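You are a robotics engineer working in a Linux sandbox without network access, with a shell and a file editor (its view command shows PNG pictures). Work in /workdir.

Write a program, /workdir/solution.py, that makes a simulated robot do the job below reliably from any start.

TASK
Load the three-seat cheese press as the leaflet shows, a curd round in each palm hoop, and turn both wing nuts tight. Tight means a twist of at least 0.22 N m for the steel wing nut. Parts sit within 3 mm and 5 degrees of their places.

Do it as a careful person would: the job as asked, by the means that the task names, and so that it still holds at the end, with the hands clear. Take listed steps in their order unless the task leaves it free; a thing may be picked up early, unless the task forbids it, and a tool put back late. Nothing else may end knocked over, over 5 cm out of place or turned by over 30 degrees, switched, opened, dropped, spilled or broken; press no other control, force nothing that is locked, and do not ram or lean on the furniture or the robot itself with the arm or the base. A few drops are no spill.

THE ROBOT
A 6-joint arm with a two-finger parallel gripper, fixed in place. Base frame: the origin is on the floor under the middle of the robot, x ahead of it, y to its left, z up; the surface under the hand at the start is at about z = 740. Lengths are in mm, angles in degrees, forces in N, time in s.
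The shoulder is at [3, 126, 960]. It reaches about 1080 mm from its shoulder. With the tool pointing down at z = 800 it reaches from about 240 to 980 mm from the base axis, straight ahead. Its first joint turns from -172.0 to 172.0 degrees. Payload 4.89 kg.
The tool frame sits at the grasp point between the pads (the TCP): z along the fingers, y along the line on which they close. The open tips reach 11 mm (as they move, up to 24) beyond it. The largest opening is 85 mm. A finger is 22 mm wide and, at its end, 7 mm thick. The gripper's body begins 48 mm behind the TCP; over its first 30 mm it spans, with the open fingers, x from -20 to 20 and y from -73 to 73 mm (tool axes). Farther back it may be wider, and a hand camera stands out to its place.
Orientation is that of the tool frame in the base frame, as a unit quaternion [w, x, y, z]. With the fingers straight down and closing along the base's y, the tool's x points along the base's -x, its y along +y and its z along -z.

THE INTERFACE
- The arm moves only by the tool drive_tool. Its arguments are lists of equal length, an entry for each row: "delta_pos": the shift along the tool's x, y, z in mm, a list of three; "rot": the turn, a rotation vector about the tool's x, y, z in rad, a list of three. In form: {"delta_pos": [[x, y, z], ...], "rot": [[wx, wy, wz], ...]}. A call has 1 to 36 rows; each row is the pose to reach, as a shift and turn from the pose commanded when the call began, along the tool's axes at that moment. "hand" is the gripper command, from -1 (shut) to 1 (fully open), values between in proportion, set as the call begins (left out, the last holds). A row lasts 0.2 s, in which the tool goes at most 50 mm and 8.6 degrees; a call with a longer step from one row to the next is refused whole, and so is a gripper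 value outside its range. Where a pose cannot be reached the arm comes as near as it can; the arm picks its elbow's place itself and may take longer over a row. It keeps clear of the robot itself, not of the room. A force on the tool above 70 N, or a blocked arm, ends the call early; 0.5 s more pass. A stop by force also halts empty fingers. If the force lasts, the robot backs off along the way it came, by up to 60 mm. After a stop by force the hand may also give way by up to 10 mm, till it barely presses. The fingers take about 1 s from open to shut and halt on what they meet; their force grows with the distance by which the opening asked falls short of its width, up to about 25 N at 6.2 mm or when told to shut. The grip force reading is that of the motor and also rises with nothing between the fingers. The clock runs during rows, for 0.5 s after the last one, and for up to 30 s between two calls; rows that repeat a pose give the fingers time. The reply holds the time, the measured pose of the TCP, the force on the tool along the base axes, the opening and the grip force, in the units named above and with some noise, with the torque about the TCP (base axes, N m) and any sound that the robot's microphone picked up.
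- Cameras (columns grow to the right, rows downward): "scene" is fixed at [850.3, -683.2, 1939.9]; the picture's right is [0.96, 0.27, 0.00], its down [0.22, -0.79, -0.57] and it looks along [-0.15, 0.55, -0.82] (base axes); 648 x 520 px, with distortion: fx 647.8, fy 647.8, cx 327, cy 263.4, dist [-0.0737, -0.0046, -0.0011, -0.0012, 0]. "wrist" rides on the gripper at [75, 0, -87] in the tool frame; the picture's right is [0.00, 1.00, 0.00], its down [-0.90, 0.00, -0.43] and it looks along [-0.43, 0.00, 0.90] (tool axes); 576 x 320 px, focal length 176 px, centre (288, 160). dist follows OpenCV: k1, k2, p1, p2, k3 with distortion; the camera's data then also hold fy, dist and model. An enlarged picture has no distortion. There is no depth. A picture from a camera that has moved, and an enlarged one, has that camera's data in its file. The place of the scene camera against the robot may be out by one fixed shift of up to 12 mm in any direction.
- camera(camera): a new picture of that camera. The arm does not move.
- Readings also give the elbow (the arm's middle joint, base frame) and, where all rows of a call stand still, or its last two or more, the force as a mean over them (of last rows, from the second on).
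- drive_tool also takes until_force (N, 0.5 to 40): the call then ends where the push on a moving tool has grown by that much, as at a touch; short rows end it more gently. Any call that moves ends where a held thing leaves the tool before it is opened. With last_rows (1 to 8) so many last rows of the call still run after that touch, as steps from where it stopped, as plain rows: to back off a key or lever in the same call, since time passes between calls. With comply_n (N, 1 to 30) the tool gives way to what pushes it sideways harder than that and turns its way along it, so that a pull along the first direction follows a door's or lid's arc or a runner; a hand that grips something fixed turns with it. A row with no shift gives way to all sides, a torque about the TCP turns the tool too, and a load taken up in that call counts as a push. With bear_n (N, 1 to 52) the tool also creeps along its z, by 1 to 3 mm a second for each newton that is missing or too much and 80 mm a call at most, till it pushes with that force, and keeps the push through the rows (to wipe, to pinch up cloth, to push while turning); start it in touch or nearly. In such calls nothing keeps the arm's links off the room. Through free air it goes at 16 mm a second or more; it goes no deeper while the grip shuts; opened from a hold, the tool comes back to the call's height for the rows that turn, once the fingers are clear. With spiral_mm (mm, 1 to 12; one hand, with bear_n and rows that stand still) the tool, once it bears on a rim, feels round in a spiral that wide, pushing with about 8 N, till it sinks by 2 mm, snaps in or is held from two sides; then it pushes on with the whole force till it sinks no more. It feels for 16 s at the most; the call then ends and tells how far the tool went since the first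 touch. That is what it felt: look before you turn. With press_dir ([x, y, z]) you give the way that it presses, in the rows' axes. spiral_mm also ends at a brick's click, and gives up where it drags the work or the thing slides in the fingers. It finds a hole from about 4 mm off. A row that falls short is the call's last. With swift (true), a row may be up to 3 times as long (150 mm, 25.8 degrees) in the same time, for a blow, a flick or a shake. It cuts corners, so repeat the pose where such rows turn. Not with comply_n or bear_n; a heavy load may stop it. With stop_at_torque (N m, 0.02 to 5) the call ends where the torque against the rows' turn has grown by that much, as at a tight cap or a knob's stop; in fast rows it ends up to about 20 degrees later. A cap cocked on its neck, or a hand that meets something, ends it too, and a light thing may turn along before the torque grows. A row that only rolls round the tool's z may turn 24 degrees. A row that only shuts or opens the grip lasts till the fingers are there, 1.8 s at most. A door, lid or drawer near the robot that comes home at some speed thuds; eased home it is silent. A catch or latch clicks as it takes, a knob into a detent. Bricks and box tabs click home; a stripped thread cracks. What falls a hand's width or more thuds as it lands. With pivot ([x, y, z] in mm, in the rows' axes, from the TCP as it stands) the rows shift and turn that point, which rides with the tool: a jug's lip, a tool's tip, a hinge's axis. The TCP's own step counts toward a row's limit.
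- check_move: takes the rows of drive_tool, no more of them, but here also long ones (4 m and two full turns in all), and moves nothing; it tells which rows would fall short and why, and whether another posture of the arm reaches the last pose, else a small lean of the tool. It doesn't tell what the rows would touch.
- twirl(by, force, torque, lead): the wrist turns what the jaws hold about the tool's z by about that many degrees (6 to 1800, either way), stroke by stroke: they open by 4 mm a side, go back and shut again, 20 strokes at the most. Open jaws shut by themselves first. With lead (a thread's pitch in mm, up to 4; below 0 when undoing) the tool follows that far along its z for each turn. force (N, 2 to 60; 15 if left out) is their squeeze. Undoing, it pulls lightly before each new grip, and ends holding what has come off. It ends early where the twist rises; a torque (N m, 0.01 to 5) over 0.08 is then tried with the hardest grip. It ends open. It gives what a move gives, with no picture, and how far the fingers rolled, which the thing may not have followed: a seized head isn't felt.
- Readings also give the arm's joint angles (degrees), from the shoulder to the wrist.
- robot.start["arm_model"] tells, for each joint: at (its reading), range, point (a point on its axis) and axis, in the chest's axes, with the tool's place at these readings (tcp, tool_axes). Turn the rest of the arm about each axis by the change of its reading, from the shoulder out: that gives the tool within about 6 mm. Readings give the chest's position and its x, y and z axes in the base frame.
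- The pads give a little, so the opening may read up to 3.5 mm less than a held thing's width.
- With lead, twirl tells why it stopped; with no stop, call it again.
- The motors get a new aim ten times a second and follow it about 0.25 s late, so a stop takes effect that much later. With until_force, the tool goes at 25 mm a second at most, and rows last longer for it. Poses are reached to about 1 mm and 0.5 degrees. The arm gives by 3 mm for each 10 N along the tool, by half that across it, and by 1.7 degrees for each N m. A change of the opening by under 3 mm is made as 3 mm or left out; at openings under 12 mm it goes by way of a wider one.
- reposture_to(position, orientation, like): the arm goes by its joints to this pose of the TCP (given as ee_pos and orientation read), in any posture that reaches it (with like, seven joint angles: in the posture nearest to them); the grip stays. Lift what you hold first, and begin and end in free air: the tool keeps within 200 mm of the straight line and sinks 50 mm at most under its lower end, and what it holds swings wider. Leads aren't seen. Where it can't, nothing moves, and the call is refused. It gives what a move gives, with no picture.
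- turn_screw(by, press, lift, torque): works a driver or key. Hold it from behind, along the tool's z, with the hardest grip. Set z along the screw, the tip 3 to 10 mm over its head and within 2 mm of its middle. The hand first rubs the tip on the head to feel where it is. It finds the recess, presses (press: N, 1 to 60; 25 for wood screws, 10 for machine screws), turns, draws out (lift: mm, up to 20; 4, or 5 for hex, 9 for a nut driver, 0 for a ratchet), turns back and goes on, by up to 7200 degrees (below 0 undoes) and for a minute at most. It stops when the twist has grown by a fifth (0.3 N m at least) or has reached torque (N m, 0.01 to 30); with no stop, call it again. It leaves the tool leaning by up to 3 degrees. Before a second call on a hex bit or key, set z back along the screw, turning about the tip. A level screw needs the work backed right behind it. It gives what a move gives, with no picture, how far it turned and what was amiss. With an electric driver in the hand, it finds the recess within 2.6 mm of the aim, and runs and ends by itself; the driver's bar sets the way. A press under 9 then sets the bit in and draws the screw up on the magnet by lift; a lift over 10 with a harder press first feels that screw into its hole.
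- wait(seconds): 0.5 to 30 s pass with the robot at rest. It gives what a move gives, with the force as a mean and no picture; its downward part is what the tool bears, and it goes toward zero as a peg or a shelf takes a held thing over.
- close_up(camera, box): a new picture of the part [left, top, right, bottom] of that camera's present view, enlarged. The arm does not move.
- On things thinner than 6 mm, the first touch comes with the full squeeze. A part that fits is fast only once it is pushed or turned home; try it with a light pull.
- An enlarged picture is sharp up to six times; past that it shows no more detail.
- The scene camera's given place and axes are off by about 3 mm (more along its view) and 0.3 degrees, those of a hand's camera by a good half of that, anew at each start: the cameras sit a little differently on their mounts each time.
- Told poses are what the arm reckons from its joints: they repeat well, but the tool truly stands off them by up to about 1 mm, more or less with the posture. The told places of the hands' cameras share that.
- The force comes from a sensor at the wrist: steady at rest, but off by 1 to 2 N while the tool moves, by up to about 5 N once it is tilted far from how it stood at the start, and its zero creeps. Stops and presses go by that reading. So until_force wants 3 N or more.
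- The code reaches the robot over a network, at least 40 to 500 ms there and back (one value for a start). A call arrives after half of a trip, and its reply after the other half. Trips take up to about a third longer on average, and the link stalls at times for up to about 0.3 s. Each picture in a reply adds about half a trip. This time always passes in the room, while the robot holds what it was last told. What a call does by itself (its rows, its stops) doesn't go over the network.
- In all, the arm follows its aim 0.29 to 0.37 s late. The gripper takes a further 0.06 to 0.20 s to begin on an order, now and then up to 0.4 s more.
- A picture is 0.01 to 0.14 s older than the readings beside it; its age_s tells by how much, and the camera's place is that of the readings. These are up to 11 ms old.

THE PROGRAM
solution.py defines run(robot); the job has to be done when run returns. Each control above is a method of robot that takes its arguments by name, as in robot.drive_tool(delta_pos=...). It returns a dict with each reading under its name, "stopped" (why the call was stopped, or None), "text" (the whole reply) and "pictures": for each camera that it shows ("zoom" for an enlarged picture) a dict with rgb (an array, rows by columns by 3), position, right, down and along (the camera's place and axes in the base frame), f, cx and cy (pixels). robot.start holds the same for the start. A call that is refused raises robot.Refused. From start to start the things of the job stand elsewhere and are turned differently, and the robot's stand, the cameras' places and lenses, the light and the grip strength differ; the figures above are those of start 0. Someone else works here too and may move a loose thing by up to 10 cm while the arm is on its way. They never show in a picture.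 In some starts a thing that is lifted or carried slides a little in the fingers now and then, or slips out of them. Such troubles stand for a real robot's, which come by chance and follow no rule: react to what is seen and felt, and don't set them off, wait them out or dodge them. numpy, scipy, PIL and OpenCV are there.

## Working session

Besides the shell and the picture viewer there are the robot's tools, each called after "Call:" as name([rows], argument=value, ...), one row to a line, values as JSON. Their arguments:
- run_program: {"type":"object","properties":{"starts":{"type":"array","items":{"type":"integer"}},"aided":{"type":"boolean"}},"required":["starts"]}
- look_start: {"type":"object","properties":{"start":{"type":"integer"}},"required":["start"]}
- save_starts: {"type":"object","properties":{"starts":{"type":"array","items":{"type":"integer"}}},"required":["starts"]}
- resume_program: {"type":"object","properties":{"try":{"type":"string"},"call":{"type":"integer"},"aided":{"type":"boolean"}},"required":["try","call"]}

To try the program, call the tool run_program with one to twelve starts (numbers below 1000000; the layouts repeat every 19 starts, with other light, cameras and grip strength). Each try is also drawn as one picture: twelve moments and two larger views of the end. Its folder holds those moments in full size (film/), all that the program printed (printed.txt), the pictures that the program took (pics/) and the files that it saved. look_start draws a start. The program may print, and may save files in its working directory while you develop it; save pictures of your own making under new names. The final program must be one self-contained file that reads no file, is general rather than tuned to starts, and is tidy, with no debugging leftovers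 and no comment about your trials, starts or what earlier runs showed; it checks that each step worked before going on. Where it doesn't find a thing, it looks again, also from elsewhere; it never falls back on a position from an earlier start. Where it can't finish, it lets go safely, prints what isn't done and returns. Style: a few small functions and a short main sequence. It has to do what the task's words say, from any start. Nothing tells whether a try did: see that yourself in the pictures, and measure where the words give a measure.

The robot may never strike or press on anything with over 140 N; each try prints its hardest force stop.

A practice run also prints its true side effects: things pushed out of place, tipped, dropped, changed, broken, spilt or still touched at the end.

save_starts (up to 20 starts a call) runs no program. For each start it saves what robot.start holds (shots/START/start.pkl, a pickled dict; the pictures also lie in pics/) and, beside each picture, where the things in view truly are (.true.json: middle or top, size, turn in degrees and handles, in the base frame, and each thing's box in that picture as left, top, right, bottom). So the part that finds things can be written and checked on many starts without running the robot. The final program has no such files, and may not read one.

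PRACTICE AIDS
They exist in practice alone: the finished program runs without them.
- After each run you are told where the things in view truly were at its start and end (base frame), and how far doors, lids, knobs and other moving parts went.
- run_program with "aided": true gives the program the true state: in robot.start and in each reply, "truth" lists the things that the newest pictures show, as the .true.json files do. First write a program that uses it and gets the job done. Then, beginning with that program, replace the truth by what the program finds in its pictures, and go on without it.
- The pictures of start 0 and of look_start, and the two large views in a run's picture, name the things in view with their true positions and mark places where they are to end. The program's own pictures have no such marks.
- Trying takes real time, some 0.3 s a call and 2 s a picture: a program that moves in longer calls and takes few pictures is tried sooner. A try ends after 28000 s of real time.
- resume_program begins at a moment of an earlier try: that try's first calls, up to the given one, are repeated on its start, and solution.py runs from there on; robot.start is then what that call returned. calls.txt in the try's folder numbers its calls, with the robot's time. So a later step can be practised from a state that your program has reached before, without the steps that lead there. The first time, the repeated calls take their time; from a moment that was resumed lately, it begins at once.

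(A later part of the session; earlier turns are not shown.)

```bash
cd /workdir; grep -n "stroke\|stop_at_torque\|wait" runs/013_start0/trace.txt | tail -50 | cut -c1-260; tail -30 runs/011_start7/printed.txt | cut -c1-250
```

```text
320:    t=513.9 p=[681.5, 120.5, 905.7] e=[0.2, -0.2, -1.3] F=[0.0, 0.2, 3.2] T=[-0.04, 0.03, 0.04] w=4.0 gf=21.7 q6=169.9 {'bear_n': 3, 'stop_at_torque': 0.15}  
321:  stroke 0 [681. 121. 866.] bed [564.  65. 740.]
325:    t=527.7 p=[680.7, 120.8, 904.2] e=[-0.2, 0.1, -1.2] F=[0.1, 0.8, 3.3] T=[-0.02, 0.03, 0.02] w=4.0 gf=21.4 q6=170.0 {'bear_n': 3, 'stop_at_torque': 0.15}  
326:  stroke 1 [681. 121. 864.] bed [564.  65. 740.]
330:    t=541.3 p=[681.1, 120.7, 901.6] e=[0.1, -0.1, -1.4] F=[0.9, -2.5, 2.6] T=[-0.04, 0.04, 0.02] w=4.0 gf=21.7 q6=170.0 {'bear_n': 3, 'stop_at_torque': 0.15}  
331:  stroke 2 [681. 121. 862.] bed [564.  65. 740.]
335:    t=556.3 p=[680.8, 120.8, 900.1] e=[-0.3, 0.0, -1.3] F=[1.0, -2.5, 2.9] T=[-0.03, 0.01, 0.01] w=4.0 gf=22.1 q6=170.0 {'bear_n': 3, 'stop_at_torque': 0.15}  
336:  stroke 3 [681. 121. 862.] bed [564.  65. 740.]
340:    t=569.8 p=[680.9, 120.8, 897.7] e=[0.1, -0.1, -1.1] F=[1.0, -2.2, 2.9] T=[-0.05, 0.03, 0.03] w=4.0 gf=21.8 q6=170.1 {'bear_n': 3, 'stop_at_torque': 0.15}  
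341:  stroke 4 [681. 121. 860.] bed [564.  65. 740.]
345:    t=583.6 p=[680.5, 120.8, 896.0] e=[-0.3, 0.0, -1.3] F=[0.0, -0.4, 3.1] T=[0.04, 0.03, 0.02] w=4.0 gf=21.5 q6=170.1 {'bear_n': 3, 'stop_at_torque': 0.15}  
346:  stroke 5 [681. 121. 860.] bed [564.  65. 740.]
350:    t=600.5 p=[681.6, 120.8, 894.8] e=[0.1, 0.1, -1.3] F=[0.1, -0.6, 3.0] T=[0.0, 0.04, 0.03] w=4.0 gf=22.0 q6=170.1 {'bear_n': 3, 'stop_at_torque': 0.15}  
351:  stroke 6 [681. 121. 858.] bed [564.  65. 740.]
355:    t=616.3 p=[681.2, 120.9, 893.5] e=[-0.2, 0.2, -1.5] F=[0.9, -0.6, 0.6] T=[0.02, 0.07, -0.08] w=4.0 gf=21.7 q6=151.8 {'bear_n': 3, 'stop_at_torque': 0.15} stopped in row 23: the torque grew by the amount asked; the  
356:  stroke 7 [681. 121. 856.] bed [564.  65. 740.]
358:    t=623.0 p=[681.2, 120.9, 893.4] e=[0.0, 0.0, -0.1] F=[0.2, 0.1, 0.0] T=[0.01, 0.02, -0.07] w=4.0 gf=21.8 q6=169.1 {'stop_at_torque': 0.1} stopped in row 14: the torque grew by the amount asked; the  
360:    t=626.5 p=[681.2, 120.9, 893.4] e=[0.0, 0.0, 0.0] F=[-0.1, -0.2, 0.3] T=[0.03, 0.04, -0.05] w=4.0 gf=22.1 q6=174.3 {'stop_at_torque': 0.1} stopped in row 5: the torque grew by the amount asked; the c 
362:    t=629.4 p=[681.3, 120.7, 893.4] e=[0.1, -0.2, 0.0] F=[0.8, 5.2, 0.5] T=[0.1, 0.1, 0.03] w=4.0 gf=21.6 q6=175.3 {'stop_at_torque': 0.1}  {'out of reach, approached as far as the arm can': 'row 3 (row 3: joint 6 at its end (1 is at the shoulder); short b
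    t=247.1 p=[490.3, -12.1, 797.7] e=[-0.7, -0.1, -0.8] F=[-0.9, -0.5, 0.9] T=[0.07, -0.11, 0.0] w=72.1 gf=0.0 q6=-19.7 {'until_force': 4}  
    t=248.7 p=[490.5, -12.0, 797.8] e=[0.2, 0.1, 0.1] F=[-1.0, -0.6, 0.4] T=[0.07, -0.13, -0.01] w=47.9 gf=0.0 q6=-19.5 {'hand': 0.1200000000000001}  
  aside [480. -12. 740.] tilt 0
    t=251.8 p=[479.0, -11.5, 804.1] e=[-0.4, 0.2, 0.3] F=[0.2, -0.4, 0.4] T=[0.04, 0.03, -0.01] w=47.9 gf=0.1 q6=-19.0   
  held curd off [-11.4  -0.2   6.2] tilt 91 expected tilt 0 
    t=255.4 p=[480.5, -11.6, 772.7] e=[1.1, 0.1, -0.1] F=[0.1, 0.0, 0.1] T=[0.0, 0.02, 0.01] w=47.9 gf=0.2 q6=-18.6 {'until_force': 3.0}  
    t=257.1 p=[480.5, -11.6, 772.7] e=[0.0, 0.0, 0.0] F=[0.1, -0.5, 0.0] T=[0.07, 0.03, 0.0] w=72.1 gf=0.2 q6=-18.6 {'hand': 0.6941176470588235}  
  grasp curd [481. -11. 740.] room 86 yaw 0 lean 0 tilt 91
    t=259.4 p=[479.9, -11.3, 945.0] e=[-1.1, 0.2, 0.0] F=[-0.5, -0.4, -0.4] T=[0.06, -0.07, -0.02] w=72.1 gf=0.0 q6=-20.0 {'hand': 0.6941176470588235}  
    t=261.2 p=[491.9, -11.7, 822.5] e=[0.9, 0.3, 0.0] F=[0.3, 0.0, 0.8] T=[0.0, 0.04, 0.0] w=72.1 gf=0.0 q6=-19.5   
    t=262.6 p=[490.9, -12.6, 822.5] e=[-0.1, -0.6, 0.0] F=[0.4, -0.4, 1.1] T=[0.06, 0.06, 0.0] w=72.1 gf=0.0 q6=-20.1   
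    t=265.1 p=[490.2, -12.0, 798.9] e=[-0.8, 0.0, 0.4] F=[0.0, -0.4, 0.2] T=[0.05, 0.01, -0.01] w=72.1 gf=0.0 q6=-19.3 {'until_force': 4}  
    t=266.7 p=[490.2, -12.0, 798.9] e=[0.0, 0.0, 0.0] F=[0.0, -0.4, 0.4] T=[0.06, 0.01, -0.01] w=47.9 gf=0.0 q6=-19.3 {'hand': 0.1200000000000001}  
  aside [480. -12. 740.] tilt 0
    t=269.7 p=[479.7, -11.4, 804.4] e=[0.6, 0.0, -0.5] F=[-0.6, -0.8, 0.6] T=[0.12, -0.07, -0.01] w=47.9 gf=0.0 q6=-19.0   
  held curd off [-10.6  -0.4   5.4] tilt 91 expected tilt 0 
    t=273.3 p=[479.3, -11.1, 774.4] e=[0.2, 0.3, 0.5] F=[0.0, -0.1, -0.1] T=[0.03, 0.01, 0.0] w=47.9 gf=0.0 q6=-17.9 {'until_force': 3.0}  
    t=275.0 p=[479.2, -11.1, 774.4] e=[-0.1, 0.0, 0.0] F=[-0.3, -0.6, 0.1] T=[0.09, -0.04, 0.0] w=72.1 gf=0.1 q6=-17.9 {'hand': 0.6941176470588235}  
  grasp curd [480. -12. 740.] room 87 yaw 0 lean 0 tilt 91
    t=277.3 p=[479.8, -12.6, 944.8] e=[-0.4, -1.0, -0.2] F=[-0.7, -1.1, 0.1] T=[0.15, -0.09, 0.0] w=72.1 gf=0.0 q6=-20.5 {'hand': 0.6941176470588235}  
    t=279.1 p=[491.4, -12.2, 822.5] e=[0.4, -0.2, 0.0] F=[-0.4, -0.5, 0.4] T=[0.07, -0.04, -0.01] w=72.1 gf=0.1 q6=-19.7   
    t=280.5 p=[491.2, -12.2, 822.4] e=[0.2, -0.2, -0.1] F=[-0.2, -0.7, 0.1] T=[0.1, -0.03, -0.02] w=72.1 gf=0.0 q6=-19.7   
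    t=283.0 p=[490.5, -11.4, 798.4] e=[-0.5, 0.6, -0.1] F=[-0.1, -0.4, -0.1] T=[0.05, 0.0, 0.0] w=72.1 gf=0.1 q6=-19.7 {'until_force': 4}  
    t=284.9 p=[490.5, -11.4, 798.4] e=[0.0, 0.0, 0.0] F=[-0.1, -0.7, -0.2] T=[0.09, -0.01, -0.01] w=47.9 gf=0.1 q6=-19.7 {'hand': 0.1200000000000001}  
  aside [480. -12. 740.] tilt 0
    t=287.9 p=[479.8, -12.2, 804.5] e=[0.4, -0.5, 0.1] F=[-0.3, -0.8, 0.2] T=[0.11, -0.04, -0.01] w=47.9 gf=0.1 q6=-18.6   
  held curd off [-10.9   0.7   6.1] tilt 91 expected tilt 0 
    t=291.5 p=[479.6, -11.9, 773.3] e=[0.2, -0.2, -0.1] F=[-0.3, -0.4, 0.1] T=[0.06, -0.05, 0.0] w=47.9 gf=0.1 q6=-18.9 {'until_force': 3.0}  
    t=293.1 p=[479.5, -11.9, 773.3] e=[-0.1, 0.0, 0.0] F=[-0.6, -0.5, 0.5] T=[0.08, -0.09, 0.0] w=72.1 gf=0.0 q6=-18.9 {'hand': 0.6941176470588235}  
Not done: a curd could not be picked up
```

```bash
cd /workdir; cat t7.py; cat t8.py | head -40; cat t9.py | head -50; cat ds.py mont.py
```

```text
from dev import *
def find(chart,name,parts,T):
    kind=S.KINDS[name]; taken=chart.cover(parts,-1)
    if not kind.half[1]: taken=chart.cover([p for p in parts if not(p.name=='board' and name=='curd')],5)|chart.bulky(parts)
    out=[]
    for k,(spot,yaw) in enumerate(chart.peaks(name,taken,0)):
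        at=S.shift(*spot); P=np.r_[spot,750][None]
        V=sorted([v for v in chart.views if v.sample(v.open,v.project(P))[0,0]>.9],key=lambda v:S.apart(v.told,at))[:3]
        if not V: continue
        near=any(p.name=='board' and p.gap(P)[0]<20 for p in parts)
        if kind.half[1]: poses=S.rests(name,(0,),yaws=yaw+np.arange(-3,3.1,1.5))
        elif near and name=='curd': poses=S.rests(name,(0,),(0,10))+S.rests(name,(20,))
        else: poses=S.rests(name,kind.tilts[:1])
        sc,pose=S.match(V,name,[at@p for p in poses],14)[0]
        p=S.Part(name,pose); d=min(np.linalg.norm((p.middle-t.middle)[:3,3]) for t in T if t.name==name)
        out.append((sc,k,d,p))
    out.sort(key=lambda x:-x[0]); keep=[]
    for o in out:
        if all(S.apart(o[3].middle,q[3].middle)>25 for q in keep): keep.append(o)
    return keep
for r in (SURV+RUNS)[int(sys.argv[1])::2]:
    L=load(r); ey,V,bed,pose=calibrated(L); t=time.time()
    V=[view(e,ey) for e in L if e['tag']=='survey']; T=alltruth(L)
    chart=S.Chart(V); ey.ground=chart.ground(); parts=[]; line=r[-7:]
    for name,kind in S.KINDS.items():
        k=find(chart,name,parts,T); parts+=[x[3] for x in k[:kind.count]]
        good=k[:kind.count]; rest=k[kind.count:]
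        line+=f" {name[:4]} {good[-1][0]:.2f}/{rest[0][0] if rest else 0:.2f} #{max(x[1] for x in good)} e{max(x[2] for x in good):.0f}"+('!!' if max(x[2] for x in good)>8 else '')
    print(line,round(time.time()-t))
from dev import *
from scipy import ndimage
ims=[]
for r in SURV:
    L=load(r); ey,V,bed,pose=calibrated(L)
    V=[view(e,ey) for e in L if e['tag']=='survey']; T=alltruth(L)
    c=S.Chart(V); ey.ground=c.ground(); col=cv2.GaussianBlur(c.image,(0,0),0.7)-ey.ground
    warm=col[...,0]-col[...,1]
    light=cv2.morphologyEx(col[...,2],cv2.MORPH_TOPHAT,S.disc(3))
    other=((warm>0.17)|(light>0.15)|~c.seen)&~c.cover(T,12)
    lab,n=ndimage.label(other,np.ones((3,3)))
    big=[k+1 for k,s in enumerate(ndimage.find_objects(lab)) if np.hypot(s[0].stop-s[0].start,s[1].stop-s[1].start)*3>110]
    big=np.isin(lab,big)
    M=c.image; im=np.clip(np.exp(np.dstack([M[...,1]+M[...,2],M[...,2],M[...,0]+M[...,2]]))-10,0,255).astype(np.uint8)
    im[big,2]=255; im[other&~big]=(0,255,0); im[~c.seen]=0
    x,y,w,h=cv2.boundingRect(np.uint8(c.seen))
    ims.append(im[y:y+h,x:x+w][::-1,::-1].copy())
mont(ims,'tmp/m.png',4,0.7)
from dev import *
res={}; bad=[]
for r in RUNS[int(sys.argv[1])::2]:
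    L,ey,chart,bedpose=ready(r)
    for i,e in enumerate(L):
        t=e['tag'].split()
        if t[0] not in ('far','near'): continue
        if t==['near','beam']: continue
        v=view(e,ey); name=t[1]; T=tparts(e)
        c=[p for p in T if p.name==name]
        if not c: continue
        p=min(c,key=lambda p:np.linalg.norm(v.project(p.middle[:3,3])-(288,160)))
        if np.abs(v.project(p.middle[:3,3])-(288,160)).max()>130: continue
        lv=(0,10) if any(b.name=='board' and b.gap(p.pose[None,:3,3])[0]<10 for b in T) else (0,)
        at=S.shift(*(p.middle[:2,3]+(3,-3)))
        poses=S.rests(name,S.KINDS[name].tilts,lv,S.heading(p.pose[:,0])+np.arange(-3,3.1,1.5) if name=='beam' else None)
        sc,f=S.recognise([v],name,[at@q for q in poses],12,[q for q in T if q is not p]); g=S.Part(name,f)
        key=name+('L' if p.lying else 'T' if p.tilt>5 else 'B' if p.pose[2,3]>745 else '')+' '+t[0]
        d=np.linalg.norm((g.middle-p.middle)[:3,3]); dt=abs(S.tilt_of(f)-p.tilt)
        res.setdefault(key,[]).append((sc,d,dt))
        if d>3.5 or dt>4 or sc<.45: bad.append(draw(v,[(name,f)],up=1)); print(r[-7:],i,key,round(sc,2),round(d,1),round(S.tilt_of(f)),p.tilt)
for k,a in sorted(res.items()):
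    a=np.array(a); print(k,len(a),'score',np.percentile(a[:,0],[0,50]),'err',np.percentile(a[:,1],[50,100]),'tilt',a[:,2].max().round(1))
if bad: mont(bad[:12],f'tmp/m{sys.argv[1]}.png',4,0.7)
import pickle,cv2,numpy as np,glob
def load(d):
    L=pickle.load(open(d+'/log.pkl','rb'))
    return L
def rgb(e): return cv2.imdecode(e['pic']['png'],1)[:,:,::-1].copy()
def pic(e): return dict(e['pic'],rgb=rgb(e))
import sys,cv2,numpy as np
def mont(files,out,cols=3,scale=1.0,label=True):
    ims=[cv2.imread(f) if isinstance(f,str) else f for f in files]
    H=max(i.shape[0] for i in ims);W=max(i.shape[1] for i in ims)
    rows=(len(ims)+cols-1)//cols
    M=np.zeros((rows*H,cols*W,3),np.uint8)
    for k,i in enumerate(ims):
        i=i.copy()
        if label and isinstance(files[k],str): cv2.putText(i,files[k].split('/')[-1][:-4],(4,14),0,0.5,(0,255,255),1)
        M[k//cols*H:k//cols*H+i.shape[0],k%cols*W:k%cols*W+i.shape[1]]=i
    if scale!=1: M=cv2.resize(M,None,fx=scale,fy=scale,interpolation=cv2.INTER_AREA if scale<1 else cv2.INTER_CUBIC)
    cv2.imwrite(out,M)
if __name__=='__main__':
    mont(sys.argv[4:],sys.argv[1],int(sys.argv[2]),float(sys.argv[3]))
```

```bash
cd /workdir; for n in 0 1 2 3 4 5; do grep -A12 "grasp curd" runs/013_start$n/trace.txt | grep "hand': 0.[01]" | head -2 | cut -c1-170; done; grep -B1 -A3 "placed nut" runs/013_start[012]/trace.txt | cut -c1-230; grep -h "left the tool\|LOST\|STUCK\|BAD\|moved" runs/013_start*/trace.txt | cut -c1-250 | head -30
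```

```text
    t=114.1 p=[404.9, 142.6, 779.8] e=[0.0, 0.0, 0.0] F=[0.0, -0.1, 0.8] T=[0.0, 0.02, 0.0] w=48.8 gf=3.8 q6=-28.5 {'hand': 0.10386554621848743}  
    t=140.7 p=[264.8, 279.9, 779.6] e=[0.1, 0.1, 0.1] F=[0.3, -0.1, 0.8] T=[0.0, 0.06, -0.02] w=48.5 gf=5.3 q6=-28.8 {'hand': 0.10386554621848743}  
    t=152.1 p=[525.9, 605.7, 778.8] e=[0.0, 0.1, 0.1] F=[0.0, 0.3, 0.1] T=[-0.02, 0.01, 0.01] w=48.5 gf=2.7 q6=-2.8 {'hand': 0.11866323907455012}  
    t=181.1 p=[428.1, 668.2, 779.5] e=[0.0, 0.0, 0.1] F=[-0.1, 0.7, -0.1] T=[-0.11, -0.02, 0.02] w=48.5 gf=4.2 q6=-8.8 {'hand': 0.11866323907455012}  
    t=131.7 p=[647.7, 396.3, 779.7] e=[0.2, 0.1, 0.2] F=[-0.4, -0.2, 0.5] T=[0.04, -0.11, 0.03] w=48.8 gf=5.7 q6=-6.9 {'hand': 0.10873065015479888}  
    t=156.2 p=[361.9, 386.3, 789.3] e=[0.0, 0.0, 0.1] F=[-0.2, -0.7, 1.1] T=[0.1, 0.0, 0.01] w=48.8 gf=6.8 q6=-8.7 {'hand': 0.10873065015479888}  
    t=158.2 p=[359.2, 234.2, 780.1] e=[0.0, 0.0, 0.0] F=[0.5, -0.5, 0.1] T=[0.09, 0.06, 0.01] w=48.4 gf=2.5 q6=2.6 {'hand': 0.12067226890756322}  
    t=185.1 p=[390.9, 333.5, 789.2] e=[0.0, 0.0, 0.0] F=[-0.1, -0.3, 0.4] T=[0.03, -0.02, 0.01] w=48.8 gf=1.8 q6=-16.7 {'hand': 0.12067226890756322}  
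    t=171.5 p=[384.6, 237.1, 779.5] e=[0.0, 0.0, 0.0] F=[-0.4, 0.0, 0.9] T=[-0.01, -0.05, 0.01] w=48.8 gf=3.8 q6=-13.3 {'hand': 0.10318785578747636}  
    t=199.3 p=[340.4, 437.7, 786.0] e=[0.1, 0.0, 0.2] F=[-0.3, 0.5, 0.8] T=[-0.07, -0.06, 0.01] w=50.0 gf=11.0 q6=-47.5 {'hand': 0.10318785578747636}  
    t=151.8 p=[320.6, -164.3, 779.5] e=[0.0, 0.0, 0.1] F=[-0.1, 0.5, 0.5] T=[-0.06, -0.02, 0.05] w=48.8 gf=3.4 q6=-28.4 {'hand': 0.10194776665853067}  
    t=174.6 p=[377.8, 102.6, 779.0] e=[0.0, 0.0, 0.0] F=[0.4, 0.3, 0.8] T=[-0.03, 0.06, 0.01] w=48.8 gf=3.1 q6=-20.9 {'hand': 0.10194776665853067}  
runs/013_start0/trace.txt-    t=507.1 p=[681.3, 120.7, 907.0] e=[-0.3, 0.7, 3.8] F=[0.6, 0.2, -2.0] T=[0.0, 0.03, -0.02] w=4.0 gf=21.6 q6=-146.5 {'until_force': 4} stopped in row 8: the force on the tool changed by as much a 
runs/013_start0/trace.txt:  placed nut touched True high 0.8
runs/013_start0/trace.txt-    t=513.9 p=[681.5, 120.5, 905.7] e=[0.2, -0.2, -1.3] F=[0.0, 0.2, 3.2] T=[-0.04, 0.03, 0.04] w=4.0 gf=21.7 q6=169.9 {'bear_n': 3, 'stop_at_torque': 0.15}  
runs/013_start0/trace.txt-  stroke 0 [681. 121. 866.] bed [564.  65. 740.]
runs/013_start0/trace.txt-    t=516.1 p=[681.4, 120.5, 905.4] e=[-0.1, 0.0, -0.3] F=[0.1, 0.3, 0.1] T=[-0.04, 0.03, -0.03] w=58.0 gf=0.0 q6=170.1 {'hand': 0.3647058823529412}  
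--
runs/013_start1/trace.txt-    t=461.6 p=[482.1, 392.2, 906.1] e=[-0.1, -0.0, 3.8] F=[-0.4, 0.0, 0.3] T=[-0.04, 0.0, 0.0] w=4.0 gf=36.6 q6=-151.6 {'until_force': 4} stopped in row 8: the force on the tool changed by as much a 
runs/013_start1/trace.txt:  placed nut touched True high 0.8
runs/013_start1/trace.txt-    t=466.8 p=[482.3, 391.8, 905.1] e=[0.2, -0.4, -1.0] F=[-0.4, -2.3, 4.1] T=[-0.03, 0.02, 0.03] w=4.0 gf=36.2 q6=169.9 {'bear_n': 3, 'stop_at_torque': 0.15}  
runs/013_start1/trace.txt-  stroke 0 [483. 392. 866.] bed [568. 294. 740.]
runs/013_start1/trace.txt-    t=469.7 p=[482.2, 391.7, 905.0] e=[-0.1, -0.1, -0.1] F=[0.4, 0.6, 0.4] T=[-0.08, 0.06, -0.01] w=58.1 gf=0.1 q6=170.0 {'hand': 0.3647058823529412}  
--
runs/013_start1/trace.txt-    t=654.6 p=[653.1, 197.9, 918.1] e=[0.5, 0.5, 15.7] F=[0.5, 0.2, 5.3] T=[-0.1, -0.07, 0.01] w=4.0 gf=36.5 q6=-145.1 {'until_force': 4} stopped in row 2: the force on the tool changed by as much a 
runs/013_start1/trace.txt:  placed nut touched True high 12.7
runs/013_start1/trace.txt-  STUCK
runs/013_start1/trace.txt-    t=671.6 p=[652.6, 198.1, 918.1] e=[-0.5, 0.2, 0.0] F=[0.4, -1.1, 6.2] T=[-0.16, -0.19, 0.0] w=4.0 gf=35.6 q6=-144.3 {'bear_n': 6, 'spiral_mm': 4}  {'the tool went since the first touch': [-0.4, 0.2, 0
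runs/013_start1/trace.txt- [-0.51, 0.38, 6.02]
--
runs/013_start2/trace.txt-    t=373.0 p=[476.1, 295.6, 906.7] e=[-0.2, -0.0, 3.8] F=[-1.9, 0.2, -0.6] T=[0.07, -0.08, 0.04] w=4.0 gf=25.4 q6=-146.2 {'until_force': 4} stopped in row 7: the force on the tool changed by as much a 
runs/013_start2/trace.txt:  placed nut touched True high 0.8
runs/013_start2/trace.txt-    t=378.1 p=[475.9, 295.2, 905.7] e=[-0.2, -0.4, -1.0] F=[-0.1, -0.1, 2.6] T=[0.06, 0.02, 0.06] w=4.0 gf=25.1 q6=170.0 {'bear_n': 3, 'stop_at_torque': 0.15}  
runs/013_start2/trace.txt-  stroke 0 [477. 296. 866.] bed [570. 205. 740.]
runs/013_start2/trace.txt-    t=380.1 p=[475.8, 295.0, 904.7] e=[-0.1, -0.2, -1.0] F=[0.3, -0.4, 0.0] T=[0.05, 0.05, 0.02] w=58.1 gf=0.0 q6=169.9 {'hand': 0.3647058823529412}  
--
runs/013_start2/trace.txt-    t=543.7 p=[663.3, 115.3, 916.2] e=[-0.2, 0.7, 13.8] F=[-0.5, 1.1, 4.2] T=[-0.03, 0.02, 0.02] w=4.0 gf=25.6 q6=-147.9 {'until_force': 4} stopped in row 3: the force on the tool changed by as much a 
runs/013_start2/trace.txt:  placed nut touched True high 10.8
runs/013_start2/trace.txt-  STUCK
runs/013_start2/trace.txt-    t=560.5 p=[663.1, 115.1, 915.7] e=[-0.2, -0.2, -0.5] F=[0.1, -1.0, 6.8] T=[0.08, 0.05, 0.03] w=4.0 gf=25.8 q6=-147.0 {'bear_n': 6, 'spiral_mm': 4}  {'the tool went since the first touch': [-0.2, -0.1,
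runs/013_start2/trace.txt-orce: [-0.14, -0.01, 5.93]
    t=199.4 p=[725.9, -82.6, 945.2] e=[89.5, -181.2, 0.2] F=[0.3, -0.1, -0.1] T=[0.02, 0.07, 0.0] w=0.0 gf=14.5 q6=-4.1  stopped in row 7: the held thing left the tool; the commande {'heard': 'thud'}
  LOST follower
    t=400.8 p=[682.1, 120.0, 945.1] e=[0.2, 0.0, 0.1] F=[-0.5, 0.0, 0.2] T=[-0.03, -0.07, -0.01] w=0.0 gf=19.5 q6=-146.1  stopped in row 20: the held thing left the tool; the command 
  LOST nut
  BAD WIDTH
  BAD WIDTH
  BAD WIDTH
    t=676.0 p=[489.2, 141.7, 945.3] e=[43.0, 131.5, 0.3] F=[0.3, -0.3, 0.3] T=[0.03, 0.09, -0.01] w=0.0 gf=20.4 q6=-102.7  stopped in row 13: the held thing left the tool; the command {'heard': 'thud'}
  LOST nut
  STUCK
  STUCK
  BAD WIDTH
  BAD WIDTH
  BAD WIDTH
  BAD WIDTH
  STUCK
  STUCK
    t=200.6 p=[340.6, 437.5, 864.7] e=[172.2, 73.7, 59.7] F=[-0.4, 0.3, 0.4] T=[-0.03, -0.05, 0.0] w=38.8 gf=0.0 q6=-47.5  stopped in row 3: the held thing left the tool; the commande 
  STUCK
  STUCK
  STUCK
  STUCK
    t=422.1 p=[626.9, -118.3, 944.4] e=[125.8, 147.6, -0.6] F=[0.2, 0.5, 0.1] T=[-0.07, 0.04, 0.01] w=0.0 gf=19.9 q6=-41.8  stopped in row 5: the held thing left the tool; the commande 
  LOST nut
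  BAD WIDTH
  BAD WIDTH
  BAD WIDTH
    t=636.6 p=[483.9, -162.5, 772.1] e=[0.6, 0.6, 7.9] F=[-1.6, 4.2, 7.6] T=[-0.2, 0.01, 0.03] w=27.1 gf=21.7 q6=-44.9 {'hand': -1.0} stopped in row 2: the held thing left the tool; the commande 
  BAD WIDTH
    t=650.2 p=[479.8, -173.3, 841.5] e=[-112.6, 12.1, 51.4] F=[0.0, 0.3, -0.1] T=[-0.03, 0.0, 0.04] w=6.4 gf=1.2 q6=-92.8  stopped in row 2: the held thing left the tool; the commande 
```

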